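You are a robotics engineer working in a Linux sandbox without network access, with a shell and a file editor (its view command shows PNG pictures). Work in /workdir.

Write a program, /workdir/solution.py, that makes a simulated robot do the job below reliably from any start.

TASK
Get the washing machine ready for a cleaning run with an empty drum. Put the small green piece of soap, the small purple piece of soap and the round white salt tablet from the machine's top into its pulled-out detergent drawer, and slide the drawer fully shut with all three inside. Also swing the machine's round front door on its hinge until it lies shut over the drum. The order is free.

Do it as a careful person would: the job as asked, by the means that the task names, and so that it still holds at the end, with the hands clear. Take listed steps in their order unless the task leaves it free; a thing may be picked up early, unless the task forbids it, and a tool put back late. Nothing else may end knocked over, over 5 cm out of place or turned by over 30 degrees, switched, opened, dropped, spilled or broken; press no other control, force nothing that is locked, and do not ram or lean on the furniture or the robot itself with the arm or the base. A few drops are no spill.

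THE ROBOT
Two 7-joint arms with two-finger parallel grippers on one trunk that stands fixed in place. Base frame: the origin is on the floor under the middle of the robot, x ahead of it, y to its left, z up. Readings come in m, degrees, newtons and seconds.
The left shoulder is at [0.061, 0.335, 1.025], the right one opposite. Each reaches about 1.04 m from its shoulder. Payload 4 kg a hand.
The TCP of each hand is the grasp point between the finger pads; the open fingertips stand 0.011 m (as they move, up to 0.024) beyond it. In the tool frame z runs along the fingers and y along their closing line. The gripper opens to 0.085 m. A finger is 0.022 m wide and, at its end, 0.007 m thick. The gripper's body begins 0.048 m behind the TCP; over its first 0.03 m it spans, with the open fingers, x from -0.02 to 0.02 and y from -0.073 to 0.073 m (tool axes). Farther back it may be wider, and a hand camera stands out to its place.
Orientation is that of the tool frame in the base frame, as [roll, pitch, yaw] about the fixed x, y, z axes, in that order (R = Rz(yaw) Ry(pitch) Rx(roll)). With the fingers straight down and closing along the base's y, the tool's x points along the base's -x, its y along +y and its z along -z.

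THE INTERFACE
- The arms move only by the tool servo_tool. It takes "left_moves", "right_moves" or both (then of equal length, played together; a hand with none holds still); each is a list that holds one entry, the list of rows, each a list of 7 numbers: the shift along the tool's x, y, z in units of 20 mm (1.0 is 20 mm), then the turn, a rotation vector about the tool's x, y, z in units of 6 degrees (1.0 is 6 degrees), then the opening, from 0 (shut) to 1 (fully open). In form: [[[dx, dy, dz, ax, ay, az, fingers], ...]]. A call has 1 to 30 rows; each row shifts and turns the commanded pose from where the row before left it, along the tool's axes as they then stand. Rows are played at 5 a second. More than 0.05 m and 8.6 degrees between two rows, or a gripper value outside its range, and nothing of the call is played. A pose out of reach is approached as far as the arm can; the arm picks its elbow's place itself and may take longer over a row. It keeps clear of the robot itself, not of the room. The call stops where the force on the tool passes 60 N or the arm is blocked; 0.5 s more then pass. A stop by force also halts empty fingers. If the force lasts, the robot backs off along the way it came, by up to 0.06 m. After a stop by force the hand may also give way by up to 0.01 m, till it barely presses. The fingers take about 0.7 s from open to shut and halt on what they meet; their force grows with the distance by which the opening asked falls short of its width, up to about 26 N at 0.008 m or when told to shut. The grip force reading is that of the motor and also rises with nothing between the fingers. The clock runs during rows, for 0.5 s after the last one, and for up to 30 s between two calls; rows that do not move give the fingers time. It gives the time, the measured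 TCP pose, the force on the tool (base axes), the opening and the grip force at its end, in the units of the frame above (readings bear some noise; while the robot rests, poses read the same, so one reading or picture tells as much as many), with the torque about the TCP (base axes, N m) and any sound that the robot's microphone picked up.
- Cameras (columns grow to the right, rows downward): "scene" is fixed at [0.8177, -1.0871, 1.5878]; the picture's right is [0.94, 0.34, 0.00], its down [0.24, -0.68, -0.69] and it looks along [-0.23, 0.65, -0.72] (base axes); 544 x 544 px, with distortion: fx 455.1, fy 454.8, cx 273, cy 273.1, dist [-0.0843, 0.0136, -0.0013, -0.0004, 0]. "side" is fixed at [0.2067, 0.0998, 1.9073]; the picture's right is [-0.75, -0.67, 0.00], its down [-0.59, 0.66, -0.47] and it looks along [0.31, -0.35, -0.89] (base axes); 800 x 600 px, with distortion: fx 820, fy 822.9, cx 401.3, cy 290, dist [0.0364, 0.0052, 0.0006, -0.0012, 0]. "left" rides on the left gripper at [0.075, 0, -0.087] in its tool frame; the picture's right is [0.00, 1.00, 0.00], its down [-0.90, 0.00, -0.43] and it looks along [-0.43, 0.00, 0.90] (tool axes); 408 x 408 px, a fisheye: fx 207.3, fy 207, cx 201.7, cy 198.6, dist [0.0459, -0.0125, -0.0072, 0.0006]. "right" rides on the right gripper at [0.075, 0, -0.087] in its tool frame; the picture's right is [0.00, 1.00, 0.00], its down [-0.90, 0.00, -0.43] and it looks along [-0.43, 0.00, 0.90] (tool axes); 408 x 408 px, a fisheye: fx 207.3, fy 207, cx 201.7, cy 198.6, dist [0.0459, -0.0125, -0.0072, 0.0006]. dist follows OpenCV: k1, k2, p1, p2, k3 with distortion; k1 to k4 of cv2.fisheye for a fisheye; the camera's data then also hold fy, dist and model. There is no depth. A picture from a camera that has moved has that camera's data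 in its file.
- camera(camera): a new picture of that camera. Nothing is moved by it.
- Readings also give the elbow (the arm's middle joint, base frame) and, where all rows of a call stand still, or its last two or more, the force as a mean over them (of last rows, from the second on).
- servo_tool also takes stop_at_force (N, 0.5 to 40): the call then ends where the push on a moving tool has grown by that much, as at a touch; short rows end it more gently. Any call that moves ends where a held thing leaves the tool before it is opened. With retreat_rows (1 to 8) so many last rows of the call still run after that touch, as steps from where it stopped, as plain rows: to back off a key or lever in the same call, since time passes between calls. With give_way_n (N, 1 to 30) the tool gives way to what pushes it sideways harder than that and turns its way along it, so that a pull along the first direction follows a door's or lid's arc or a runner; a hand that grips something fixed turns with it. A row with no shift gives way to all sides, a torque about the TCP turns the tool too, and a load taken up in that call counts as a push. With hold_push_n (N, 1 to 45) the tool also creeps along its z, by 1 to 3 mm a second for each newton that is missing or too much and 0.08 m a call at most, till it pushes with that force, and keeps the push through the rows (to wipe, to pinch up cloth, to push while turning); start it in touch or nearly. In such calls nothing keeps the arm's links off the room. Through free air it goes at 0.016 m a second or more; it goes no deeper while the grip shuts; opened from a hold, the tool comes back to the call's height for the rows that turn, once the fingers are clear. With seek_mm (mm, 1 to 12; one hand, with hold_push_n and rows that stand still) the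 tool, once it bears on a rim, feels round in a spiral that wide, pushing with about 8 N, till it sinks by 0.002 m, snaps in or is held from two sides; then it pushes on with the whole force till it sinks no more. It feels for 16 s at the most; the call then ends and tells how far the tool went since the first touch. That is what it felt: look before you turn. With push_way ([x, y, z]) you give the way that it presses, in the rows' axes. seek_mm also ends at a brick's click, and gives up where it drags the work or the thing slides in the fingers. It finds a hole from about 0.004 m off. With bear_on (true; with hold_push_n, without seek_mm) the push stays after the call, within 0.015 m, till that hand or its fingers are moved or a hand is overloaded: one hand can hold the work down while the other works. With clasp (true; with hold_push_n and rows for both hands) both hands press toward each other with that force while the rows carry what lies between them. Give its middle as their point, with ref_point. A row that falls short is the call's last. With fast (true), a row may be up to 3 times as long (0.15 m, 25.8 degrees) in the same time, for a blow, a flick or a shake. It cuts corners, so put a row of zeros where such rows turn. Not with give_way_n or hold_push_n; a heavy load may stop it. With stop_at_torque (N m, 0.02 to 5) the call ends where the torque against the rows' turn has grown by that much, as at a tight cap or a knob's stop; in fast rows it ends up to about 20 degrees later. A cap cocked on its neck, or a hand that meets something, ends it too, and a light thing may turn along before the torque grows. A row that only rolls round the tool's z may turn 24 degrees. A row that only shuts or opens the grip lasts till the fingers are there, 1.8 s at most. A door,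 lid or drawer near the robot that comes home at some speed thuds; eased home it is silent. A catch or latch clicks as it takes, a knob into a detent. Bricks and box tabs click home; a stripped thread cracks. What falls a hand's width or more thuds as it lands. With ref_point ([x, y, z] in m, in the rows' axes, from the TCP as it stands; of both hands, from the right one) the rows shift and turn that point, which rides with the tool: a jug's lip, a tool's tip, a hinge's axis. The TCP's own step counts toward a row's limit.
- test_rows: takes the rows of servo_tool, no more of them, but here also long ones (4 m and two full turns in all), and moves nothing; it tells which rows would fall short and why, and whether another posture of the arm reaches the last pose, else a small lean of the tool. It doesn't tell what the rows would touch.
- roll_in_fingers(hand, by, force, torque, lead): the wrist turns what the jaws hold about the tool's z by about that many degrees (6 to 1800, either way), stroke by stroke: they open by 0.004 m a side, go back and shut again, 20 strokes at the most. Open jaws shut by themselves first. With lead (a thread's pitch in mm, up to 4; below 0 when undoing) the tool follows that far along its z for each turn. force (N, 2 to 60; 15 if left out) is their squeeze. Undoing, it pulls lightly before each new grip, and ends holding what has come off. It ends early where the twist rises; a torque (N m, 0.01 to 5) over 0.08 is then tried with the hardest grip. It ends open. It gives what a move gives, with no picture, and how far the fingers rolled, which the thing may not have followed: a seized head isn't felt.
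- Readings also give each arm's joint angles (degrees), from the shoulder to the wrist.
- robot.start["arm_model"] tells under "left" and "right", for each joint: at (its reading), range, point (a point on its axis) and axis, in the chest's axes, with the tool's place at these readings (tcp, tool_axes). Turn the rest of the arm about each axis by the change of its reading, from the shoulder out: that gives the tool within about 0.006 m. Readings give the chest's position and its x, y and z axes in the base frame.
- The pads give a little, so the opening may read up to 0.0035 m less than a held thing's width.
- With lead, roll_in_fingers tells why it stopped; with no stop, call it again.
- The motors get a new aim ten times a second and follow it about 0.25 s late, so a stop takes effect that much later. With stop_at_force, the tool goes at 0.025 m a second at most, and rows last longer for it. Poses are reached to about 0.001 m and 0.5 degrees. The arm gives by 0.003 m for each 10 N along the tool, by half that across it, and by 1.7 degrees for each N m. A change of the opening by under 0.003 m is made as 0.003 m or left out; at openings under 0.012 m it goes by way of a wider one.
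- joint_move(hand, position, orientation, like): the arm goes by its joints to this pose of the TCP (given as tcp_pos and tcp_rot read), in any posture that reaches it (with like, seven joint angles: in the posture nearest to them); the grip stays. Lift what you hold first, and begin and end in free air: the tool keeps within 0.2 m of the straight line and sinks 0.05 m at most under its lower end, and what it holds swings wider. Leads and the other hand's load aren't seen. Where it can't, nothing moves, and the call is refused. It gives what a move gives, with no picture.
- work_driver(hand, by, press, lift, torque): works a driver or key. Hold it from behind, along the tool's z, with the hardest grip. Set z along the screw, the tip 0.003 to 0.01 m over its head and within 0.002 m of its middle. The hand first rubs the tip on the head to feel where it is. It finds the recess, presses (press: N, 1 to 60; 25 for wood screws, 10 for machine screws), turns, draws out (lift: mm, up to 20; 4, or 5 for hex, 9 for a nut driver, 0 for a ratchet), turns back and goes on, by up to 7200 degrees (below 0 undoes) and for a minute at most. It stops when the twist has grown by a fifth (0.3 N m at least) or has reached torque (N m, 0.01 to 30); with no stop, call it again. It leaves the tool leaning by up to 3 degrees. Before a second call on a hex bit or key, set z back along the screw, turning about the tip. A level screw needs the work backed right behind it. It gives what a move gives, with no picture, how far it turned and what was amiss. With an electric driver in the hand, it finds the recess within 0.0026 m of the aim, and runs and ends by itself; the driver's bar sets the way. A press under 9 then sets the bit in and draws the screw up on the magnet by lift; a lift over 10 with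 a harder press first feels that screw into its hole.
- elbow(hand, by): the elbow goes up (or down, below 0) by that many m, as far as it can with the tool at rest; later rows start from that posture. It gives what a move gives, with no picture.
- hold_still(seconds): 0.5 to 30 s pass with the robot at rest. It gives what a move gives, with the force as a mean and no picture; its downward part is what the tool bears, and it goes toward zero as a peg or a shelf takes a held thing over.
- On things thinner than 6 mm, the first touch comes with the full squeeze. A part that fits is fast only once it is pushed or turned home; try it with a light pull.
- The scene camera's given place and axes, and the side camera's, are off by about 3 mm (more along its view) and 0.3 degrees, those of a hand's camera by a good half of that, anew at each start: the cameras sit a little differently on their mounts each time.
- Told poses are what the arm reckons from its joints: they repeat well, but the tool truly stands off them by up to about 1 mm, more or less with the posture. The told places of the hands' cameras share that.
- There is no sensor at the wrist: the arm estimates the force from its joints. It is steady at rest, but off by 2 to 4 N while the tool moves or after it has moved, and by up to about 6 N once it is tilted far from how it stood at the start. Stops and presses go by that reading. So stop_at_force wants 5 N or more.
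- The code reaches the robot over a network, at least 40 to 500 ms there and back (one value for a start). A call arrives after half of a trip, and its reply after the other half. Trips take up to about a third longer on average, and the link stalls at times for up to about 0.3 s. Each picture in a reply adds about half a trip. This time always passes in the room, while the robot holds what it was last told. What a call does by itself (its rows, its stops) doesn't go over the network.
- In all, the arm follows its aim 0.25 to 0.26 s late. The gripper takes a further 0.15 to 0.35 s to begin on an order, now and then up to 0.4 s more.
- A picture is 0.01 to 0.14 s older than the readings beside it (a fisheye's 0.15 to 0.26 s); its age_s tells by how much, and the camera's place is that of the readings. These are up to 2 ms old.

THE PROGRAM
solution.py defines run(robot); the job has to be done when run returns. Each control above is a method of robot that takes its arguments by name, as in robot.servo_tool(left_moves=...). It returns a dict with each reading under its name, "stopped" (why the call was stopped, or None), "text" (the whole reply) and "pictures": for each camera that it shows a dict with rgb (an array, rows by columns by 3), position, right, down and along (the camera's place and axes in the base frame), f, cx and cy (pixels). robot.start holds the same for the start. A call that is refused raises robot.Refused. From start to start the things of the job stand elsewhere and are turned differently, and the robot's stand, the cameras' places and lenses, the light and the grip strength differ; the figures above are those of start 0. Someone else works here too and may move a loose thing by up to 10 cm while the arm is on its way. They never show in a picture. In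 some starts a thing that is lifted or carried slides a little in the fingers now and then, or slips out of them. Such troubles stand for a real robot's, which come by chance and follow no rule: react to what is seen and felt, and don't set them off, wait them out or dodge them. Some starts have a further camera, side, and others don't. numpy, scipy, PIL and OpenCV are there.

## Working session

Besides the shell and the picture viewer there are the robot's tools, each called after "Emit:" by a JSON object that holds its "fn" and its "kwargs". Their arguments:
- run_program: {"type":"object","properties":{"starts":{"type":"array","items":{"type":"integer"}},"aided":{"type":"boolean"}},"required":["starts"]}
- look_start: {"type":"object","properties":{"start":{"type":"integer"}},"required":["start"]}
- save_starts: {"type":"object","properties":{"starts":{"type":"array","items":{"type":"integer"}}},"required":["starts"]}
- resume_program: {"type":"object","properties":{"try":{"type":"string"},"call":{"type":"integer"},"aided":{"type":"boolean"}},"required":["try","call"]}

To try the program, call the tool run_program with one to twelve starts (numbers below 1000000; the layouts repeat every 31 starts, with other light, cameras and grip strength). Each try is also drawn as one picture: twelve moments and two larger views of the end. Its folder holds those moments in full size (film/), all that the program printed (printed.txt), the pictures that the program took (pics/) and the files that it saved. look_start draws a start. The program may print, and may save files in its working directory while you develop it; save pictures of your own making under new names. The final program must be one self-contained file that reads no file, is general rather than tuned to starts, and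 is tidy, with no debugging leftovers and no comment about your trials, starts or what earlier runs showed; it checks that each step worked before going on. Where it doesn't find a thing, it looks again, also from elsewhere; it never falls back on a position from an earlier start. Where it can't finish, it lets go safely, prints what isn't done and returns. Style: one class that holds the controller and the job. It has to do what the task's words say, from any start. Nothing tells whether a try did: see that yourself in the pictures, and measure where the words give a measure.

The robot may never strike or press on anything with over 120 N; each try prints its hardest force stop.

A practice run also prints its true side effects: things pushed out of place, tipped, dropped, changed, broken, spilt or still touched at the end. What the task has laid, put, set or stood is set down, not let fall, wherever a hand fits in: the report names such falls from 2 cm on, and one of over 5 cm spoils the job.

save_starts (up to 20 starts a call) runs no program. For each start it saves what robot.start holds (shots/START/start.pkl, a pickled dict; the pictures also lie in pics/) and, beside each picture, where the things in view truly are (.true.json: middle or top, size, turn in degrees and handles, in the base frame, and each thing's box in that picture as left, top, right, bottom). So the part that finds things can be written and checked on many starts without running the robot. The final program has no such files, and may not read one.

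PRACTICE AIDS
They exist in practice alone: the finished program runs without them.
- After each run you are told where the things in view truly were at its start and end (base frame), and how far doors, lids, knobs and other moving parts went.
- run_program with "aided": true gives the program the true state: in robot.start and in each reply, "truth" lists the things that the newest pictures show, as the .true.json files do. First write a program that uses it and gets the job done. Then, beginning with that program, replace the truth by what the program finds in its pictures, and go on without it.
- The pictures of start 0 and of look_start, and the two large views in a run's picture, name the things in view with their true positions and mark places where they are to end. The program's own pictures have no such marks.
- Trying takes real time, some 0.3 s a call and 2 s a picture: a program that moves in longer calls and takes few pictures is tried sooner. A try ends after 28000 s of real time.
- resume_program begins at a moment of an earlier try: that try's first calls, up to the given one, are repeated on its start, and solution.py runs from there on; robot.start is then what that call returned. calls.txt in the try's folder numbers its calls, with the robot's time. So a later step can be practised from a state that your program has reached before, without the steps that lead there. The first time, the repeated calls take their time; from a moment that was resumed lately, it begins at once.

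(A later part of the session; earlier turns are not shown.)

```bash
cd /workdir/dev; cat new.py
```

```text
"""Loads a washing machine's detergent drawer, slides it shut and swings the door shut.

Places are given in the machine's frame, which is found in the pictures: its origin is on the floor
under the door's hinge, u runs along the front to the right, w into the machine and z up.
A pose of the right hand is (u, w, z, heading, tilt): the heading is the side that the hand's camera
is on, counted from u, and the tilt swings the fingers from straight down toward that side.
A place of a thing is (u, w, yaw). Lengths are in metres and angles in degrees.
"""

import cv2
import numpy as np
from scipy import ndimage
from scipy.spatial.transform import Rotation

# The things: length, width, height.
SIZES = {
    "green soap": (0.043, 0.025, 0.014),
    "purple soap": (0.036, 0.030, 0.013),
    "salt tablet": (0.027, 0.027, 0.016),
}
TABLET = "salt tablet"
TABLET_FACE = 0.0115  # radius of its flat face, inside the chamfer
SOAP_HUES = {"green soap": (-0.6, 1.0, -0.4), "purple soap": (0.35, -1.0, 0.65)}  # weights of log RGB

# The machine. Rectangles are given by their lowest and highest (u, w).
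TOP = 0.85
TOP_AREA = np.array([[-0.076, 0.022], [0.520, 0.560]])
GROOVE = np.array([[-0.058, 0.062], [0.501, 0.551]])  # the dark line round the lid
FRONT = 0.012
TRAY_FLOOR, TRAY_RIM, TRAY_SIDES, TRAY_FRONT = 0.72, 0.782, (-0.041, 0.125), 0.022
PANEL_TOP, PANEL_SIDES, PANEL_FACE, PANEL_BACK = 0.806, (-0.052, 0.135), 0.006, 0.021
LIP_TOP, LIP_SIDES, LIP_FRONT = 0.733, (-0.015, 0.100), -0.013
DOOR_MIDDLE, DOOR_HEIGHT, DOOR_FACE = 0.222, 0.44, 0.02
DOOR_CIRCLES = ((0.218, 0.015), (0.218, -0.008), (0.148, 0.02))  # radius, offset from the hinge's plane

# What stands round the top, as boxes: side wall, back wall, tap, bottles.
SURROUNDINGS = np.array([
    [[-0.25, 0.25, 0.0], [-0.122, 1.0, 2.0]],
    [[-0.20, 0.66, 0.0], [1.0, 1.0, 2.0]],
    [[0.22, 0.54, 0.0], [0.40, 0.70, 1.15]],
    [[0.56, 0.08, 0.0], [0.80, 0.70, 1.15]],
])

# The robot.
SHOULDER = np.array([0.061, -0.335, 1.025])  # the right one, base frame
HAND_LENGTH, MAX_STRETCH = 0.31, 0.728  # wrist to TCP; shoulder to wrist
FULL_GAP, PAD_HALF_WIDTH = 0.085, 0.011
CARRY_HEIGHT, UPRIGHT_TILT = 0.03, 10

# Poses to look from, and the joint angles to have there. In front of the machine the elbow is
# swung toward the machine, away from the wall and the pipe opposite.
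HOME, HOME_JOINTS = (0.12, 0.0, 1.10, 55, 25), (20, 10, 25, 92, -10, 55, 15)
FRONT_VIEW, FRONT_JOINTS = (0.17, -0.22, 0.90, -100, 0), (15, 42, 62, 110, -50, 60, -78)
DRAWER_VIEWS = ((0.0, -0.07, 0.93, 0, 15), (0.03, -0.12, 0.92, 25, 25))
TOP_VIEWS = (HOME, (0.10, 0.26, 1.04, 80, 40), (0.30, 0.17, 1.04, 50, 40), (0.03, 0.03, 1.02, 55, 15),
             (0.32, 0.0, 1.04, 35, 25))


class WashingMachineJob:
    """The controller, the picture processing and the job."""

    def __init__(self, robot):
        self.robot = robot
        self.state = robot.start
        self.opening = FULL_GAP
        self.origin, self.axes = None, None
        self.drawer_out = None
        self.cord = np.zeros((0, 4))
        self.on_top, self.in_drawer = {}, {}
        self.held = None  # height of the TCP above the held thing's underside, and the tilt

    # ---------------------------------------------------------------- geometry

    @staticmethod
    def turn(angle):
        return Rotation.from_euler("z", angle, degrees=True).as_matrix()

    @staticmethod
    def attitude(heading, tilt):
        return Rotation.from_euler("ZY", [heading, -tilt], degrees=True).as_matrix() * [1, -1, -1]

    @staticmethod
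    def fingertip(gap):
        """How far the fingertips stand beyond the TCP at this opening."""
        return np.sqrt(0.0575**2 - (gap / 2 - 0.0055) ** 2) - 0.033

    def to_base(self, points):
        return self.origin + np.asarray(points) @ self.axes.T

    def to_machine(self, points):
        return (np.asarray(points) - self.origin) @ self.axes

    def tool_frame(self, pose):
        return self.to_base(pose[:3]), self.axes @ self.attitude(*pose[3:])

    # ---------------------------------------------------------------- controller

    def tool(self, hand="right"):
        axes = Rotation.from_euler("xyz", self.state[hand + "_tcp_rot"], degrees=True).as_matrix()
        return np.array(self.state[hand + "_tcp_pos"]), axes

    def pose(self):
        position, axes = self.tool()
        axes = self.axes.T @ axes
        heading = np.arctan2(axes[0, 1], -axes[1, 1])
        tilt = np.arctan2(axes[2, 0], -axes[2, 2])
        return np.array([*self.to_machine(position), *np.degrees([heading, tilt])])

    def gap(self):
        return self.state["right_finger_gap"]

    def play(self, frames, hand="right", **options):
        """Leads the tool through frames (position, axes; base frame). False if it was stopped."""
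        for first in range(0, len(frames), 30):
            position, axes = self.tool(hand)
            rows = []
            for next_position, next_axes in frames[first:first + 30]:
                shift = axes.T @ (next_position - position) / 0.02
                turn = Rotation.from_matrix(axes.T @ next_axes).as_rotvec(degrees=True) / 6
                rows.append([*shift.tolist(), *turn.tolist(), float(self.opening / FULL_GAP)])
                position, axes = next_position, next_axes
            self.state = self.robot.servo_tool(**{hand + "_moves": [rows]}, **options)
            if self.state["stopped"]:
                return False
        return True

    def move(self, *poses, step=0.03, **options):
        """Moves the right hand through the poses in straight lines. False if it was stopped."""
        frames, last = [], self.pose()
        for pose in np.array(poses, float):
            change = pose - last
            count = max(1, np.linalg.norm(change[:3]) / step, np.linalg.norm(change[3:]) / 7.5)
            frames += [self.tool_frame(p) for p in np.linspace(last, pose, int(np.ceil(count)) + 1)[1:]]
            last = pose
        return self.play(frames, **options)

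    def go(self, *poses):
        """A move through free air, which has to arrive."""
        if not self.move(*poses):
            raise RuntimeError(f"a move was stopped: {self.state['stopped']}")
        if np.linalg.norm(self.pose()[:3] - poses[-1][:3]) > 0.015:
            raise RuntimeError("the hand fell short of its goal")

    def set_fingers(self, gap):
        self.opening = gap
        self.state = self.robot.servo_tool(right_moves=[[[0, 0, 0, 0, 0, 0, float(gap / FULL_GAP)]]])

    def take_posture(self, pose, joints):
        """Goes to a pose in free air and brings the arm there into the posture nearest to joints."""
        self.go(pose)
        if np.abs(np.subtract(self.state["right_joint angles"], joints)).max() > 20:
            position, axes = self.tool_frame(pose)
            orientation = Rotation.from_matrix(axes).as_euler("xyz", degrees=True)
            self.state = self.robot.joint_move(hand="right", position=position.tolist(),
                                               orientation=orientation.tolist(), like=list(joints))
            if self.state["stopped"]:
                raise RuntimeError(f"a change of posture was stopped: {self.state['stopped']}")

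    def park_left_arm(self):
        """Draws the left hand back and to its own side if it is in the right arm's way."""
        position, axes = self.tool("left")
        if position[1] < 0.25:
            back, aside = np.array([0.29, position[1], 1.13]), np.array([0.29, 0.30, 1.13])
            path = np.vstack([np.linspace(position, back, 12)[1:], np.linspace(back, aside, 15)[1:]])
            if not self.play([(point, axes) for point in path], "left"):
                raise RuntimeError(f"the left arm was stopped: {self.state['stopped']}")

    # ---------------------------------------------------------------- pictures

    @staticmethod
    def pixels(picture, points):
        """Where points of the base frame lie in a picture; far outside it if they are out of view."""
        rays = points - picture["position"]
        x, y, z = (rays @ picture[axis] for axis in ("right", "down", "along"))
        k = picture["dist"]
        if picture["model"] == "fisheye":
            radius = np.hypot(x, y) + 1e-12
            angle = np.arctan2(radius, z)
            scale = angle * np.polyval([*k[::-1], 1], np.minimum(angle, 1.2) ** 2) / radius
            x, y = x * scale, y * scale
        else:
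            x, y = x / np.maximum(z, 1e-3), y / np.maximum(z, 1e-3)
            r2 = np.minimum(x * x + y * y, 2.0)
            scale = np.polyval([k[4], k[1], k[0], 1], r2)
            x, y = (x * scale + 2 * k[2] * x * y + k[3] * (r2 + 2 * x * x),
                    y * scale + 2 * k[3] * x * y + k[2] * (r2 + 2 * y * y))
        spots = np.stack([x * picture["f"] + picture["cx"], y * picture["fy"] + picture["cy"]], -1)
        return spots.clip(-1e4, 1e4).astype(np.float32)

    def hand_silhouette(self, picture):
        """The pixels of the right hand's picture that the gripper itself may cover."""
        half, tip = self.gap() / 2, self.fingertip(self.gap())
        pad = [(0.011, half + y, tip - z) for y in (0, 0.008) for z in (0, 0.04)]
        linkage = [(0.014, half + 0.008, tip - 0.025), (0.015, half + 0.033, tip - 0.055),
                   (0.015, 0.078, -0.075), (0.02, 0.05, -0.1), (0.02, 0.005, -0.1), (0.02, half, tip - 0.045)]
        body = [(0.02, 0, -0.052), (0.02, 0.02, -0.052), (0.038, 0.04, -0.09), (0.038, 0, -0.09)]
        position, axes = self.tool()
        mask = np.zeros(picture["rgb"].shape[:2], np.uint8)
        for part in (pad, linkage, body):
            for side in (1, -1):
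                corners = np.vstack([np.multiply(part, [face, side, 1]) for face in (1, -1)])
                points = np.linspace(corners[:, None], corners[None], 6).reshape(-1, 3)
                outline = self.pixels(picture, position + points @ axes.T).round().astype(np.int32)
                cv2.fillConvexPoly(mask, cv2.convexHull(outline), 1)
        return mask > 0

    def prepare(self, picture, camera):
        """Adds the logarithm of the colours, and which pixels show the room, to a picture."""
        picture = dict(picture, log=np.log(picture["rgb"].astype(np.float32) + 8))
        rows, columns = np.indices(picture["rgb"].shape[:2])
        valid = np.ones(rows.shape, bool)
        if camera == "right":
            valid = np.hypot(columns - picture["cx"], rows - picture["cy"]) < 1.13 * picture["f"]
            valid &= ~self.hand_silhouette(picture)
        return dict(picture, valid=valid.astype(np.float32))

    def look(self, camera="right"):
        self.state = self.robot.hold_still(seconds=0.5)
        return self.prepare(self.robot.camera(camera=camera)["pictures"][camera], camera)

    @staticmethod
    def sample(image, spots):
        return cv2.remap(image, spots[..., 0], spots[..., 1], cv2.INTER_LINEAR)

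    def overhead(self, picture, area, height, cell):
        """A level rectangle as seen in a picture: log colours, validity and (u, w) of its cells."""
        grid = np.dstack(np.meshgrid(*(np.arange(low, high, cell) for low, high in np.transpose(area))))
        spots = self.pixels(picture, self.to_base(np.dstack([grid, np.full(grid.shape[:2], height)])))
        return self.sample(picture["log"], spots), self.sample(picture["valid"], spots) > 0.99, grid

    @staticmethod
    def widen(area, margin):
        return np.asarray(area) + [[-margin], [margin]]

    # ---------------------------------------------------------------- finding the machine

    def groove_evidence(self, picture, area, cell):
        """How much each cell looks like a thin dark line along u, and along w."""
        colours, valid, _ = self.overhead(picture, area, TOP, cell)
        reach = round(0.009 / cell)
        valid = ndimage.minimum_filter(valid, 2 * reach + 1)
        maps = []
        for across in (0, 1):
            grey = ndimage.gaussian_filter(colours.mean(2), np.roll([0.5, 0.012 / cell], across))
            before, after = np.roll(grey, reach, across), np.roll(grey, -reach, across)
            depth = (np.minimum(before, after) - grey - abs(before - after) / 2).clip(0)
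            maps.append(depth / (depth + 0.03) * valid)
        return np.array(maps)

    def fit_groove(self, pictures, origin, yaws, reach, cell):
        """Lays the machine's frame where the groove shows best. Gives the share seen of its sides."""
        length, depth = np.round((GROOVE[1] - GROOVE[0]) / cell).astype(int)
        fits = []
        for yaw in yaws:
            self.origin, self.axes = origin, self.turn(yaw)
            along_u, along_w = sum(self.groove_evidence(p, self.widen(GROOVE, reach), cell) for p in pictures)
            along_u = ndimage.gaussian_filter1d(along_u, 1, 0).cumsum(1)
            along_w = ndimage.gaussian_filter1d(along_w, 1, 1).cumsum(0)
            rows = (along_u[:, length:] - along_u[:, :-length]) / length
            columns = (along_w[depth:] - along_w[:-depth]) / depth
            sides = np.array([rows[:-depth], rows[depth:], columns[:, :-length], columns[:, length:]])
            score = np.sqrt(sides.clip(0)).sum(0)
            j, i = np.unravel_index(score.argmax(), score.shape)
            fits.append((score[j, i], self.to_base([i * cell - reach, j * cell - reach, 0]), self.axes,
                         sides[:, j, i]))
        _, self.origin, self.axes, shares = max(fits, key=lambda fit: fit[0])
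        return shares

    def locate_machine(self, first_pictures):
        """Searches the space before the right arm for the machine, then measures it from close by."""
        self.fit_groove(first_pictures, SHOULDER * [1, 1, 0] + [0.45, 0.11, 0], np.arange(-65, -24, 2), 0.21, 0.003)
        self.take_posture(HOME, HOME_JOINTS)
        pictures = []
        for view in (HOME, *TOP_VIEWS[-2:]):
            self.go(view)
            pictures.append(self.look())
            for reach, turns, cell in ((0.09, np.arange(-4, 5), 0.003), (0.024, np.arange(-1, 1.1, 0.25), 0.001)):
                yaw = np.degrees(np.arctan2(self.axes[1, 0], self.axes[0, 0]))
                shares = self.fit_groove(pictures, self.origin, yaw + turns, reach, cell)
            if np.sort(shares)[1] > 0.12:
                return
        raise RuntimeError("the washing machine was not found")

    def best_outline(self, pictures, outline, values):
        """The value for which outline(value), a list of curves, lies best on the pictures' edges."""
        curves = self.to_base([outline(value) for value in values])
        scores = np.zeros(len(values))
        for picture in pictures:
            grey = picture["log"].mean(2)
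            slope = np.dstack([ndimage.gaussian_filter(grey, 1.3, order) for order in ((0, 1), (1, 0))])
            slope *= (picture["valid"] / np.sqrt((slope**2).sum(2) + 0.01**2))[..., None]
            spots = self.pixels(picture, curves)
            ways = np.gradient(spots, axis=2).reshape(len(values), -1, 2)
< truncated lines 295-493 >
...    wrist = pose[:3] - HAND_LENGTH * axes[:, 2]
        arm = self.to_machine(SHOULDER) - wrist
        back = arm * [1, 1, 0] / np.linalg.norm(arm[:2])
        middles = np.vstack([pose[:3] + balls[:, :3] @ axes.T, wrist + 0.07 * back, wrist + 0.14 * back])[:, None]
        radii = np.append(balls[:, 3], [0.05, 0.05])[:, None]
        outside = np.maximum(SURROUNDINGS[:, 0] - middles, middles - SURROUNDINGS[:, 1])
        room = (np.linalg.norm(outside.clip(0), axis=2) + outside.max(2).clip(None, 0) - radii).min()
        things = np.inf
        if clutter is not None:
            things = (np.linalg.norm(middles - clutter[:, :3], axis=2) - radii - clutter[:, 3]).min()
        return np.array([MAX_STRETCH - np.linalg.norm(arm), room, things])

    def pinch_pose(self, place, level, heading, tilt, width):
        """The pose at which the pads' low corners pinch a thing, just clear of what it lies on."""
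        cos, sin = np.cos(np.radians(tilt)), np.sin(np.radians(tilt))
        tip, slope, middle_height = self.fingertip(width), max(sin / cos, 1e-6), 0.008
        ahead = min(middle_height / slope, 2 * PAD_HALF_WIDTH / cos - middle_height * slope)
        offset = tip * sin - PAD_HALF_WIDTH * cos + (ahead - middle_height * slope) / 2
        u, w = place[:2] - offset * self.turn(heading)[:2, 0]
        return np.array([u, w, level + tip * cos + PAD_HALF_WIDTH * sin + 0.0015, heading, tilt])

    def above(self, pose, distance):
        """The pose drawn back, halfway between straight up and along the fingers."""
        way = np.array([0, 0, 1]) - self.attitude(*pose[3:])[:, 2]
        return pose + [*(distance * way / np.linalg.norm(way)), 0, 0]

    def plan_grasp(self, name, prefer=None):
        """The pose, opening and width of the most upright grasp that is in reach and clear of all."""
        place, (length, width, _) = self.on_top[name], SIZES[name]
        clutter = self.clutter(name)
        du, dw = place[:2] - self.to_machine(SHOULDER)[:2]
        bearing = np.degrees(np.arctan2(dw, du))
        grasps = []
        for heading in np.arange(place[2] % 7.5 - 52.5, 150, 7.5):
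            skew, across, span = 0, width, width
            if name != TABLET:
                cos, sin = abs(self.turn(heading - place[2])[:2, 0])
                skew = np.degrees(np.arcsin(min(cos, sin)))
                across, span = length if sin > cos else width, length * sin + width * cos
            for tilt in (0, UPRIGHT_TILT, 20, 28, 35, 42, 48, 54):
                pose = self.pinch_pose(place, TOP, heading, tilt, across)
                cost = tilt / 60 + (tilt > UPRIGHT_TILT) + skew / 12 + 22 * (across - width) + abs(heading - bearing) / 300
                if prefer is not None:
                    cost += np.linalg.norm(pose[3:] - prefer[3:]) / 60
                for play, penalty in ((0.022, 0.0), (0.015, 0.3)):
                    reach, room, things = np.minimum(*(self.margins(p, span + play, clutter)
                                                       for p in (pose, self.above(pose, 0.06))))
                    if reach < 0:
                        break
                    penalty += 40 * max(0, 0.023 - reach) + 300 * max(0, 0.008 - things)
                    penalty += 100 * max(0, 0.025 - room) + 600 * max(0, 0.008 - room)
                    grasps.append((cost + penalty, pose, span + play, across))
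        if not grasps:
            raise RuntimeError(f"the {name} is out of reach")
        return min(grasps, key=lambda grasp: grasp[0])[1:]

    def route(self, goal):
        """A way over the top that keeps off the surroundings: straight, or by its open front part."""
        start = self.pose()
        gap = max(self.gap(), self.opening)
        middle = [0.12, 0.10, max(start[2], goal[2])]
        needed = np.minimum(self.margins(start, gap), self.margins(goal, gap)).clip(None, [0, 0.03, 0]) - 0.002
        routes = []
        for stops in ([], [[*middle, 60, max(start[4], goal[4]) / 2]], [[*middle, *start[3:]], [*middle, *goal[3:]]]):
            poses = np.array([start, *stops, goal])
            path = np.linspace(poses[:-1], poses[1:], 12).reshape(-1, 5)
            worst = np.min([self.margins(pose, gap) for pose in path], axis=0)
            routes.append(((needed - worst).clip(0).sum(), poses[1:]))
        return min(routes, key=lambda route: route[0])[1]

    def travel(self, goal):
        self.go(*self.route(goal))

    # ---------------------------------------------------------------- handling the things

    def holding(self):
        return self.gap() > 0.01

    def carry(self, *poses, **options):
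        """Moves the held thing, and makes sure that it is still held. False if stopped by a touch."""
        arrived = self.move(*poses, **options)
        if not arrived:
            self.state = self.robot.hold_still(seconds=1.0)
        if not self.holding():
            raise RuntimeError("the thing slipped out of the fingers")
        if not arrived and not options:
            raise RuntimeError("the hand was stopped while carrying")
        return arrived

    def line_up(self, name):
        """Brings the open fingers just over a thing, looking again on the way. Gives the grasp's pose."""
        pose, self.opening, width = self.plan_grasp(name)
        self.travel(self.above(pose, 0.06))
        close = False
        for _ in range(6):
            expected = self.on_top[name]
            place = self.find(self.look(), name, self.widen([expected[:2]] * 2, 0.035), TOP)
            if place is None:
                raise RuntimeError(f"the {name} is not where it was seen")
            self.on_top[name] = place
            if close and np.linalg.norm(place[:2] - expected[:2]) < 0.005:
                return self.pinch_pose(place, TOP, *pose[3:], width)
            last = pose
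            pose, self.opening, width = self.plan_grasp(name, prefer=last)
            close = np.linalg.norm(pose[:3] - last[:3]) < 0.015 and np.linalg.norm(pose[3:] - last[3:]) < 20
            if close:
                self.go(self.above(pose, 0.03))
            else:
                self.go(self.above(last, 0.06))
                self.travel(self.above(pose, 0.06))
        raise RuntimeError(f"the {name} could not be lined up with")

    def pick_up(self, name):
        pose = self.line_up(name)
        self.move(self.above(pose, 0.02), pose, step=0.005, stop_at_force=8)
        if self.pose()[2] > pose[2] + 0.004:
            raise RuntimeError(f"a finger came down on something beside the {name}")
        self.set_fingers(0.0)
        pose = self.pose()
        if not self.holding():
            raise RuntimeError(f"the fingers shut without the {name}")
        self.held = pose[2] - TOP, pose[4]
        del self.on_top[name]
        self.carry(pose + [0, 0, CARRY_HEIGHT, 0, 0])

    def resting_pose(self, place, level, heading):
        """The pose at which the held thing rests on a level surface as it lay before."""
        height, tilt = self.held
        pose = self.pinch_pose(np.asarray(place), level, heading, tilt, self.gap())
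        pose[2] = level + height
        return pose

    def lower(self, pose):
        """Lowers the held thing until it touches. Gives how far above the pose that was."""
        self.carry(pose - [0, 0, 0.001, 0, 0], step=0.005, stop_at_force=6)
        return self.pose()[2] - pose[2]

    def release(self):
        self.set_fingers(min(self.gap() + 0.011, FULL_GAP))
        self.held = None

    def bring_near(self, name):
        """Sets the held thing down on a free spot near the robot, where it can be gripped upright."""
        clutter = self.clutter(name)
        spots = np.array([(u, w) for u in np.arange(0.0, 0.33, 0.02) for w in np.arange(0.10, 0.21, 0.02)])
        free = np.linalg.norm(spots[:, None] - clutter[:, :2], axis=2).min(1)
        spot = spots[np.argmax(10 * free.clip(None, 0.07) - np.linalg.norm(spots - [0.06, 0.12], axis=1))]
        pose = self.resting_pose(spot, TOP, 62)
        self.carry(*self.route(pose + [0, 0, CARRY_HEIGHT, 0, 0]))
        self.lower(pose)
        self.release()
        self.go(self.above(self.pose(), 0.06))

    def put_in_drawer(self):
        """Sets the held thing down on the drawer's floor, as far as can be from what lies there."""
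        slots = np.linspace(TRAY_SIDES[1] - 0.035, TRAY_SIDES[0] + 0.035, 25)
        taken = [place[0] for place in self.in_drawer.values()] + [-1.0]
        slot = slots[abs(slots[:, None] - taken).min(1).argmax()]
        w = (TRAY_FRONT - self.drawer_out + FRONT) / 2 - 0.004
        height = self.pose()[2]
        pose = self.resting_pose((slot, w), TRAY_FLOOR, 0)
        self.carry(*self.route(np.array([pose[0] + 0.01, 0.08, height, *pose[3:]])))
        for attempt in range(3):
            self.carry([*pose[:2], height, *pose[3:]], pose + [0, 0, TRAY_RIM - TRAY_FLOOR + 0.015, 0, 0])
            if self.lower(pose) < 0.018:
                self.release()
                self.go([*self.pose()[:2], TOP + 0.08, *pose[3:]])
                return
            self.carry(self.pose() + [0, 0, 0.02, 0, 0])
            pose[0] += (np.mean(TRAY_SIDES) - pose[0]) / 3
            pose[1] += (-0.004, 0.008, 0.0)[attempt]
        raise RuntimeError("the hand does not go down into the drawer")

    def recover(self):
        """After a mishap: sets down what is held, and lifts the hand clear."""
        pose = self.pose()
        if self.held is not None and self.holding():
            safe = np.array([*pose[:2].clip(*self.widen(GROOVE, -0.02)), TOP + self.held[0], *pose[3:]])
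            height = safe[2] + CARRY_HEIGHT
            self.move([*pose[:2], height, *pose[3:]], [*safe[:2], height, *safe[3:]])
            self.move(safe, step=0.005, stop_at_force=6)
            self.release()
            pose = self.pose()
        self.held = None
        if pose[1] > FRONT + 0.03:
            self.move(self.above(pose, 0.06) if pose[2] < TOP + 0.1 else pose)
            self.move(*self.route(np.array(HOME)))
        else:
            clear = [pose[0], min(pose[1], -0.06)]
            self.move([*clear, *pose[2:]], [*clear, max(pose[2], TOP + 0.08), *pose[3:]])

    # ---------------------------------------------------------------- the job

    def load_one(self):
        """Brings the nearest thing a step on: into the drawer, or from afar to where it can be regripped."""
        self.survey_top()
        if len(self.on_top) + len(self.in_drawer) < len(SIZES):
            self.travel(np.array(HOME))
            self.survey_drawer()
        if not self.on_top:
            return
        if self.drawer_out < 0.14:
            raise RuntimeError("the drawer is not out far enough for the hand")
        shoulder = self.to_machine(SHOULDER)[:2]
        name = min(self.on_top, key=lambda name: np.linalg.norm(self.on_top[name][:2] - shoulder))
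        self.pick_up(name)
        if self.held[1] > UPRIGHT_TILT + 3:
            self.bring_near(name)
            self.travel(np.array(HOME))
        else:
            self.put_in_drawer()
            self.survey_drawer(released=name)

    def load_drawer(self):
        self.survey_drawer()
        for _ in range(16):
            self.attempt(self.load_one)
            if len(self.in_drawer) == len(SIZES):
                return True
        return False

    def fingertip_pose(self, point, heading, lean):
        """The pose that puts the shut fingertips' edge at a point, the hand leaning back from it."""
        edge = self.attitude(heading, -lean) @ [-PAD_HALF_WIDTH, 0, self.fingertip(0.0)]
        return np.array([*(point - edge), heading, -lean])

    def shut_drawer(self):
        """Pushes the drawer's front home, the last part slowly, and looks whether it stays."""
        def pushing(out):
            return self.fingertip_pose([0.07, PANEL_FACE - out, PANEL_TOP - 0.028], -90, np.interp(out, [0, 0.15], [18, 0]))

        self.measure_drawer()
        self.take_posture(FRONT_VIEW, FRONT_JOINTS)
        self.opening = 0.0
        before = pushing(self.drawer_out + 0.03)
        self.go([*before[:2], FRONT_VIEW[2], *before[3:]], before)
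        self.move(pushing(0.016), step=0.01, stop_at_force=12)
        touched = not self.move(pushing(-0.012), step=0.001, stop_at_force=12)
        home = touched and self.pose()[1] > pushing(0.009)[1]
        back = self.pose() - [0, 0.05, 0, 0, 0]
        self.go(back, [*back[:2], TOP + 0.08, *back[3:]])
        self.measure_drawer()
        return home and self.drawer_out < 0.008

    def shut_door(self):
        """Pushes the door round its hinge by its upper rim until it latches, and looks whether it stays."""
        def pushing(angle, off):
            along, outward = self.door_axes(angle)
            point = 0.32 * along + (DOOR_FACE + off) * outward + [0, 0, DOOR_HEIGHT + 0.15]
            return self.fingertip_pose(point, -90 - 0.75 * angle, np.interp(angle, [15, 55], [30, 0]))

        self.take_posture(FRONT_VIEW, FRONT_JOINTS)
        angle = self.measure_door()
        self.opening = 0.0
        before = pushing(angle, 0.035)
        self.go(before + [0, -0.04 * (angle < 30), 0.13, 0, 0], before)
        if self.move(*(pushing(a, -0.005) for a in np.linspace(angle, min(angle, 4), 15)), stop_at_force=15):
            self.move(pushing(-3, -0.005), step=0.002, stop_at_force=18)
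        touched = self.state["stopped"] is not None
        home = "click" in self.state["text"] or touched and self.pose()[1] > pushing(0, 0.004)[1]
        heading = self.pose()[3]
        back = self.pose() + [*(0.06 * self.turn(heading)[:, 0]), 0, 0]
        self.go(back, back + [0, -0.03, 0.15, 0, 0])
        return self.measure_door() < 2 and home

    def attempt(self, step):
        """Runs a step. If it fails, tells why and makes the hand safe."""
        try:
            return step()
        except (RuntimeError, self.robot.Refused) as error:
            print(f"{step.__name__}: {error}")
            self.recover()
            return False

    def run(self):
        loaded = drawer_shut = door_shut = False
        try:
            first_pictures = [self.prepare(picture, camera) for camera, picture in self.state["pictures"].items()
                              if camera != "left"]
            self.park_left_arm()
            self.locate_machine(first_pictures)
            loaded = self.attempt(self.load_drawer)
            drawer_shut = loaded and any(self.attempt(self.shut_drawer) for _ in range(3))
            door_shut = any(self.attempt(self.shut_door) for _ in range(3))
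        except (RuntimeError, self.robot.Refused) as error:
            print(f"Stopped: {error}")
        undone = [f"the {name} is not in the drawer" for name in SIZES if name not in self.in_drawer]
        undone += [f"the {part} is not shut" for part, shut in (("drawer", drawer_shut), ("door", door_shut)) if not shut]
        print("Not done: " + "; ".join(undone) if undone else "Done.")


def run(robot):
    WashingMachineJob(robot).run()
```

```bash
cd /workdir; ls runs runs/007_start43 runs/007_start43/pics; cat dev/dbg.py; cat dev/mk.sh; cat runs/007_start43/printed.txt
```

```text
runs:
003_start2
004_start2
005_start1
005_start11
005_start12
005_start13
005_start14
005_start19
005_start27
005_start28
005_start29
005_start4
005_start6
005_start8
006_start43
007_start43

runs/007_start43:
calls.txt
film
film.png
looks2.json
pics
printed.txt
solution.py
trace.txt

runs/007_start43/pics:
000_left.json
000_left.png
000_right.json
000_right.png
000_scene.json
000_scene.png
000_side.json
000_side.png
008_right.json
008_right.png
012_right.json
012_right.png
016_right.json
016_right.png
019_right.json
019_right.png
023_right.json
023_right.png
039_right.json
039_right.png
043_right.json
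043_right.png
046_right.json
046_right.png
050_right.json
050_right.png
066_right.json
066_right.png
069_right.json
069_right.png
074_right.json
074_right.png
079_right.json
079_right.png
084_right.json
084_right.png
088_right.json
088_right.png
093_right.json
093_right.png
098_right.json
098_right.png
102_right.json
102_right.png
107_right.json
107_right.png
112_right.json
112_right.png
116_right.json
116_right.png
121_right.json
121_right.png
125_right.json
125_right.png
130_right.json
130_right.png
137_right.json
137_right.png
139_scene.json
139_scene.png
146_right.json
146_right.png
148_scene.json
148_scene.png
156_right.json
156_right.png
159_scene.json
159_scene.png


import json as _json
_J=WashingMachineJob; _log=[]; _f=open('trace.txt','w')
np.set_printoptions(suppress=True,precision=4,linewidth=220)
def _w(*a): print(*a,file=_f,flush=True)
def _wrap(name,show):
    old=getattr(_J,name)
    def new(s,*a,**k):
        r=old(s,*a,**k); show(s,a,k,r); return r
    setattr(_J,name,new)
def _st(s):
    if s.origin is None: return (s.state['stopped'],)
    h=[l for l in s.state.get('text','').split('\n') if 'heard' in l or 'leant' in l]
    return ('t',s.state['time'],s.pose() if s.origin is not None else '','gap',s.gap(),'F',s.state['right_wrist_force'],'q',[round(x) for x in s.state['right_joint angles']],'el',s.to_machine(s.state['right_elbow']).round(2),s.state['stopped'] or '',*h)
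def _look(s,a,k,r):
    import sys
    _log.append(dict(tag=sys._getframe(2).f_code.co_name,cam=(a or['right'])[0],gap=s.gap(),pose=list(s.pose()),origin=list(s.origin),axes=s.axes.tolist(),out=s.drawer_out)); _json.dump(_log,open('looks2.json','w')); _w('LOOK',len(_log)-1,_log[-1]['tag'])
_wrap('look',_look)
_wrap('play',lambda s,a,k,r:_w('  play',k or '',*_st(s)))
_wrap('set_fingers',lambda s,a,k,r:_w('  fingers',a,s.gap(),s.state['right_gripper_force']))
_wrap('take_posture',lambda s,a,k,r:_w('  posture',*_st(s)))
_wrap('fit_groove',lambda s,a,k,r:_w('groove',s.origin,np.degrees(np.arctan2(s.axes[1,0],s.axes[0,0])).round(2),r))
_wrap('best_outline',lambda s,a,k,r:_w('outline',a[1].__name__,np.round(r,4)))
_wrap('find_soap',lambda s,a,k,r:_w('find',a[1],a[3],round(r[0],2),r[1]))
_wrap('find_tablet',lambda s,a,k,r:_w('find tablet',a[2],round(r[0],2),r[1]))
_wrap('plan_grasp',lambda s,a,k,r:_w('plan',a[0],r[0],np.round(r[1:],4),s.margins(r[0],r[1],s.clutter(a[0]))))
_wrap('lower',lambda s,a,k,r:_w('lowered',round(r,4)))
_wrap('recover',lambda s,a,k,r:_w('RECOVERED'))
#!/bin/bash
cd /workdir/dev; if [ "$1" = dbg ]; then cat new.py dbg.py > ../solution.py; else cp new.py ../solution.py; fi; python -m py_compile ../solution.py && rm -rf ../__pycache__
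load_one: the drawer is not out far enough for the hand
load_one: the drawer is not out far enough for the hand
load_one: the drawer is not out far enough for the hand
load_one: the drawer is not out far enough for the hand
load_one: the drawer is not out far enough for the hand
load_one: the drawer is not out far enough for the hand
load_one: the drawer is not out far enough for the hand
load_one: the drawer is not out far enough for the hand
load_one: the drawer is not out far enough for the hand
load_one: the drawer is not out far enough for the hand
load_one: the drawer is not out far enough for the hand
load_one: the drawer is not out far enough for the hand
load_one: the drawer is not out far enough for the hand
load_one: the drawer is not out far enough for the hand
shut_door: a move was stopped: stopped in row 11 (right hand): the force on the tool passed its limit at 69 N (the readings are from after the stop); the commanded pose is now the measured one
Not done: the green soap is not in the drawer; the drawer is not shut
```

```bash
cd /workdir/dev; sed -n 290,497p new.py
```

```text
            slope = np.dstack([ndimage.gaussian_filter(grey, 1.3, order) for order in ((0, 1), (1, 0))])
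            slope *= (picture["valid"] / np.sqrt((slope**2).sum(2) + 0.01**2))[..., None]
            spots = self.pixels(picture, curves)
            ways = np.gradient(spots, axis=2).reshape(len(values), -1, 2)
            ways /= np.linalg.norm(ways, axis=2, keepdims=True) + 1e-6
            slopes = self.sample(slope, spots.reshape(ways.shape))
            scores += ((slopes**2).sum(2) - 2 * (slopes * ways).sum(2) ** 2).mean(1)
        return values[scores.argmax()], scores.max()

    @staticmethod
    def drawer_outline(out):
        edges = [[(u, w - out, z) for u in sides] for sides, w, z in (
            (PANEL_SIDES, PANEL_FACE, PANEL_TOP), (PANEL_SIDES, PANEL_BACK, PANEL_TOP), (LIP_SIDES, LIP_FRONT, LIP_TOP))]
        edges += [[(u, w - out, PANEL_TOP) for w in (PANEL_FACE, PANEL_BACK)] for u in PANEL_SIDES]
        return [np.linspace(*edge, 24) for edge in edges]

    @staticmethod
    def door_axes(angle):
        """The door's direction from its hinge, and the normal of its outer face."""
        cos, sin = np.cos(np.radians(angle)), np.sin(np.radians(angle))
        return np.array([cos, -sin, 0]), np.array([-sin, -cos, 0])

    def door_outline(self, angle):
        along, outward = self.door_axes(angle)
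        around = np.linspace(0, 2 * np.pi, 72)[:, None]
        circle = np.cos(around) * along + np.sin(around) * [0, 0, 1]
        middle = DOOR_MIDDLE * along + [0, 0, DOOR_HEIGHT]
        return [middle + offset * outward + radius * circle for radius, offset in DOOR_CIRCLES]

    # ---------------------------------------------------------------- finding the things

    def find_soap(self, picture, name, area, level):
        """Fits the soap's silhouette to the patch of its colour. Gives a score and the place."""
        length, width, height = SIZES[name]
        cell = 0.001
        colours, valid, grid = self.overhead(picture, self.widen(area, 0.04), level, cell)
        if valid.mean() < 0.05:
            return 0.0, None
        hue = ndimage.gaussian_filter(colours @ np.float32(SOAP_HUES[name]), 1.2)
        hue = (hue - np.median(hue[valid])) * valid
        hue = (hue - cv2.resize(ndimage.median_filter(hue[::6, ::6], 17), hue.shape[::-1])) * valid
        labels, _ = ndimage.label(hue > 0.07)
        camera = self.to_machine(picture["position"])
        magnified = (camera[2] - level) / (camera[2] - level - 0.8 * height)
        angles = np.radians(np.arange(0, 360, 10))
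        ways = np.stack([np.cos(angles), np.sin(angles)], 1)
        skews = angles - np.radians(np.arange(0, 180, 2))[:, None]
        extents = (length / 2 - 0.005) * abs(np.cos(skews)) + (width / 2 - 0.005) * abs(np.sin(skews)) + 0.003
        best = 0.0, None
        for label, box in enumerate(ndimage.find_objects(labels), 1):
            patch = labels[box] == label
            if not 0.3 < patch.sum() * cell**2 / (length * width) < 3.5:
                continue
            strength = np.percentile(hue[box][patch], 75)
            patch = ndimage.binary_opening(patch & (hue[box] > 0.55 * strength), iterations=2)
            if strength < 0.10 or not patch.any():
                continue
            points = grid[box][patch]
            middle = camera[:2] + (points.mean(0) - camera[:2]) * 2 / (1 + magnified)
            upper = magnified * extents + (magnified - 1) * ways @ (middle - camera[:2])
            misfit = ((points - middle) @ ways.T).max(0) - np.maximum(extents, upper)
            shifts = misfit @ ways * 2 / len(ways)
            misfit -= shifts @ ways.T
            errors = misfit.std(1) + abs(misfit.mean(1)) / 3
            index = errors.argmin()
            middle = middle + shifts[index]
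            score = 1 - errors[index] / 0.006
            if score > best[0] and np.all((middle > area[0]) & (middle < area[1])):
                best = score, np.array([*middle, 2.0 * index])
        return best

    def find_tablet(self, picture, area, level):
        """Looks for a pale disc with a shadow round it. Gives a score and the place."""
        cell, level = 0.0015, level + SIZES[TABLET][2]
        colours, valid, grid = self.overhead(picture, self.widen(area, 0.03), level, cell)
        if valid.mean() < 0.05:
            return 0.0, None
        grey = colours.mean(2)
        slope = np.dstack([ndimage.gaussian_filter(grey, 1, order) for order in ((0, 1), (1, 0))])
        slope *= (ndimage.minimum_filter(valid, 3) / np.sqrt((slope**2).sum(2) + 0.008**2))[..., None]
        cells = np.dstack(np.indices(grey.shape, np.float32)[::-1])
        sectors = []
        for angle in np.radians(np.arange(0, 360, 22.5)):
            way = np.float32([np.cos(angle), np.sin(angle)])
            fall, sideways = slope @ -way, slope @ np.float32([-way[1], way[0]])
            rim = self.sample(fall * abs(fall) - sideways**2, cells + way * (TABLET_FACE / cell))
            shadow = sum(self.sample(-fall, cells + way * (radius / cell)) for radius in (0.018, 0.022, 0.026))
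            sectors.append(rim + 0.2 * shadow)
        score = (np.mean(sectors, 0) + np.sort(sectors, 0)[:8].mean(0)) / 2
        hue = ndimage.gaussian_filter(colours[..., 1] - grey, 2)
        camera = self.to_machine(picture["position"])
        score *= valid & (abs(hue - np.median(hue[valid])) < 0.06)
        score *= np.linalg.norm(grid - camera[:2], axis=2) < 1.4 * (camera[2] - level)
        score *= np.all((grid > area[0]) & (grid < area[1]), axis=2)
        peak = np.unravel_index(ndimage.gaussian_filter(score, 0.7).argmax(), score.shape)
        return score[peak], np.array([*grid[peak], 0.0])

    def find(self, picture, name, area, level):
        """The place of a thing that lies in the area at that level, or None."""
        if name == TABLET:
            score, place = self.find_tablet(picture, area, level)
        else:
            score, place = self.find_soap(picture, name, area, level)
        return place if score > 0.36 else None

    def trace_cord(self, picture):
        """Follows the cord over the top from front to back. Gives it as balls (u, w, z, radius)."""
        cell = 0.002
        colours, valid, grid = self.overhead(picture, self.widen(GROOVE, -0.02) + [[0, -0.06], [0, 0.03]],
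                                             TOP + 0.004, cell)
        edges = abs(ndimage.gaussian_filter(colours.mean(2), (3, 0.7), (0, 1))) * ndimage.minimum_filter(valid, 15)
        totals = ndimage.gaussian_filter1d(np.tanh(edges / 0.05), 2.5, 1)
        for row in range(1, len(totals)):
            totals[row] += ndimage.grey_dilation(totals[row - 1], structure=np.array([-0.05, 0, -0.05]))
        column, balls = totals[-1].argmax(), []
        for row in reversed(range(len(totals))):
            low = max(column - 1, 0)
            column = low + totals[row, low:column + 2].argmax()
            balls.append([*grid[row, column], TOP + 0.005, 0.007])
        return np.array(balls[::3])

    def survey_top(self):
        """Finds the cord and the things that are not in the drawer, from as many views as it takes."""
        self.on_top = {}
        self.opening = FULL_GAP
        self.take_posture(HOME, HOME_JOINTS)
        for view in TOP_VIEWS:
            wanted = [name for name in SIZES if name not in self.in_drawer and name not in self.on_top]
            if not wanted:
                break
            if view != HOME:
                self.travel(np.array(view))
            picture = self.look()
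            if view == HOME:
                self.cord = self.trace_cord(picture)
            for name in wanted:
                place = self.find(picture, name, TOP_AREA, TOP)
                if place is not None:
                    self.on_top[name] = place

    def measure_drawer(self):
        """Looks down on the drawer and notes how far it is out. Gives the picture."""
        self.opening = FULL_GAP
        for view in DRAWER_VIEWS:
            self.go(view)
            picture = self.look()
            self.drawer_out, score = self.best_outline([picture], self.drawer_outline, np.arange(-0.004, 0.22, 0.001))
            if score > 0.25:
                return picture
        raise RuntimeError("the drawer was not found")

    def survey_drawer(self, released=None):
        """Notes what lies in the drawer. A thing just released there is looked for from both views."""
        picture = self.measure_drawer()
        area = np.array([[TRAY_SIDES[0] + 0.008, TRAY_FRONT - self.drawer_out + 0.008], [TRAY_SIDES[1] - 0.008, FRONT]])
        for view in DRAWER_VIEWS:
            if view != DRAWER_VIEWS[0]:
                self.go(view)
                picture = self.look()
            places = {name: self.find(picture, name, area, TRAY_FLOOR) for name in SIZES}
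            places = {name: place for name, place in places.items() if place is not None}
            if all(name in places for name in (*self.in_drawer, released) if name):
                break
        self.in_drawer = places

    def measure_door(self):
        """The door's angle, from the hand's camera and the scene's."""
        self.opening = FULL_GAP
        for shift in ((0, 0, 0, 0, 0), (0.08, -0.03, -0.05, 0, 0)):
            self.go(np.add(FRONT_VIEW, shift))
            pictures = [self.look(), self.look("scene")]
            angle, score = self.best_outline(pictures, self.door_outline, np.arange(-2, 100, 0.5))
            if score > 0.25:
                return angle
        raise RuntimeError("the door was not found")

    # ---------------------------------------------------------------- planning over the top

    def hand_balls(self, gap):
        """The hand as balls (x, y, z, radius) in the tool's frame."""
        half, tip = gap / 2, self.fingertip(gap)
        side = [(x, half + 0.0035, tip - z, 0.004) for x in (-0.008, 0, 0.008) for z in (0.003, 0.012, 0.024)]
        side += [(x, y, z, 0.009) for x in (-0.01, 0.01)
                 for y, z in ((half + 0.024, tip - 0.051), (0.06, -0.072), (0.06, -0.087))]
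        side += [(-0.05, 0.012, -0.093, 0.012), (0.075, 0.033, -0.155, 0.02), (0.087, 0.005, -0.10, 0.02)]
        stem = [(0, 0, -z, radius) for z, radius in
                ((0.11, 0.04), (0.15, 0.04), (0.20, 0.042), (0.25, 0.046), (HAND_LENGTH, 0.058))]
        return np.vstack([side, np.multiply(side, [1, -1, 1, 1]), stem])

    def clutter(self, but):
        """The cord and the other things on the top as balls."""
        balls = [self.cord]
        for name, (u, w, yaw) in self.on_top.items():
            if name != but:
                inner = np.array(SIZES[name]) / 2 - 0.007
                offsets = [self.turn(yaw) @ (inner * [a, b, 0]) for a in (-1, 0, 1) for b in (-1, 0, 1)]
                balls.append([[*(offset + [u, w, TOP + 0.007]), 0.008] for offset in offsets])
        return np.vstack(balls)

    def margins(self, pose, gap, clutter=None):
        """How far a pose stays from the arm's full stretch, from the surroundings and from clutter."""
        balls, axes = self.hand_balls(gap), self.attitude(*pose[3:])
        wrist = pose[:3] - HAND_LENGTH * axes[:, 2]
        arm = self.to_machine(SHOULDER) - wrist
        back = arm * [1, 1, 0] / np.linalg.norm(arm[:2])
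        middles = np.vstack([pose[:3] + balls[:, :3] @ axes.T, wrist + 0.07 * back, wrist + 0.14 * back])[:, None]
        radii = np.append(balls[:, 3], [0.05, 0.05])[:, None]
        outside = np.maximum(SURROUNDINGS[:, 0] - middles, middles - SURROUNDINGS[:, 1])
```

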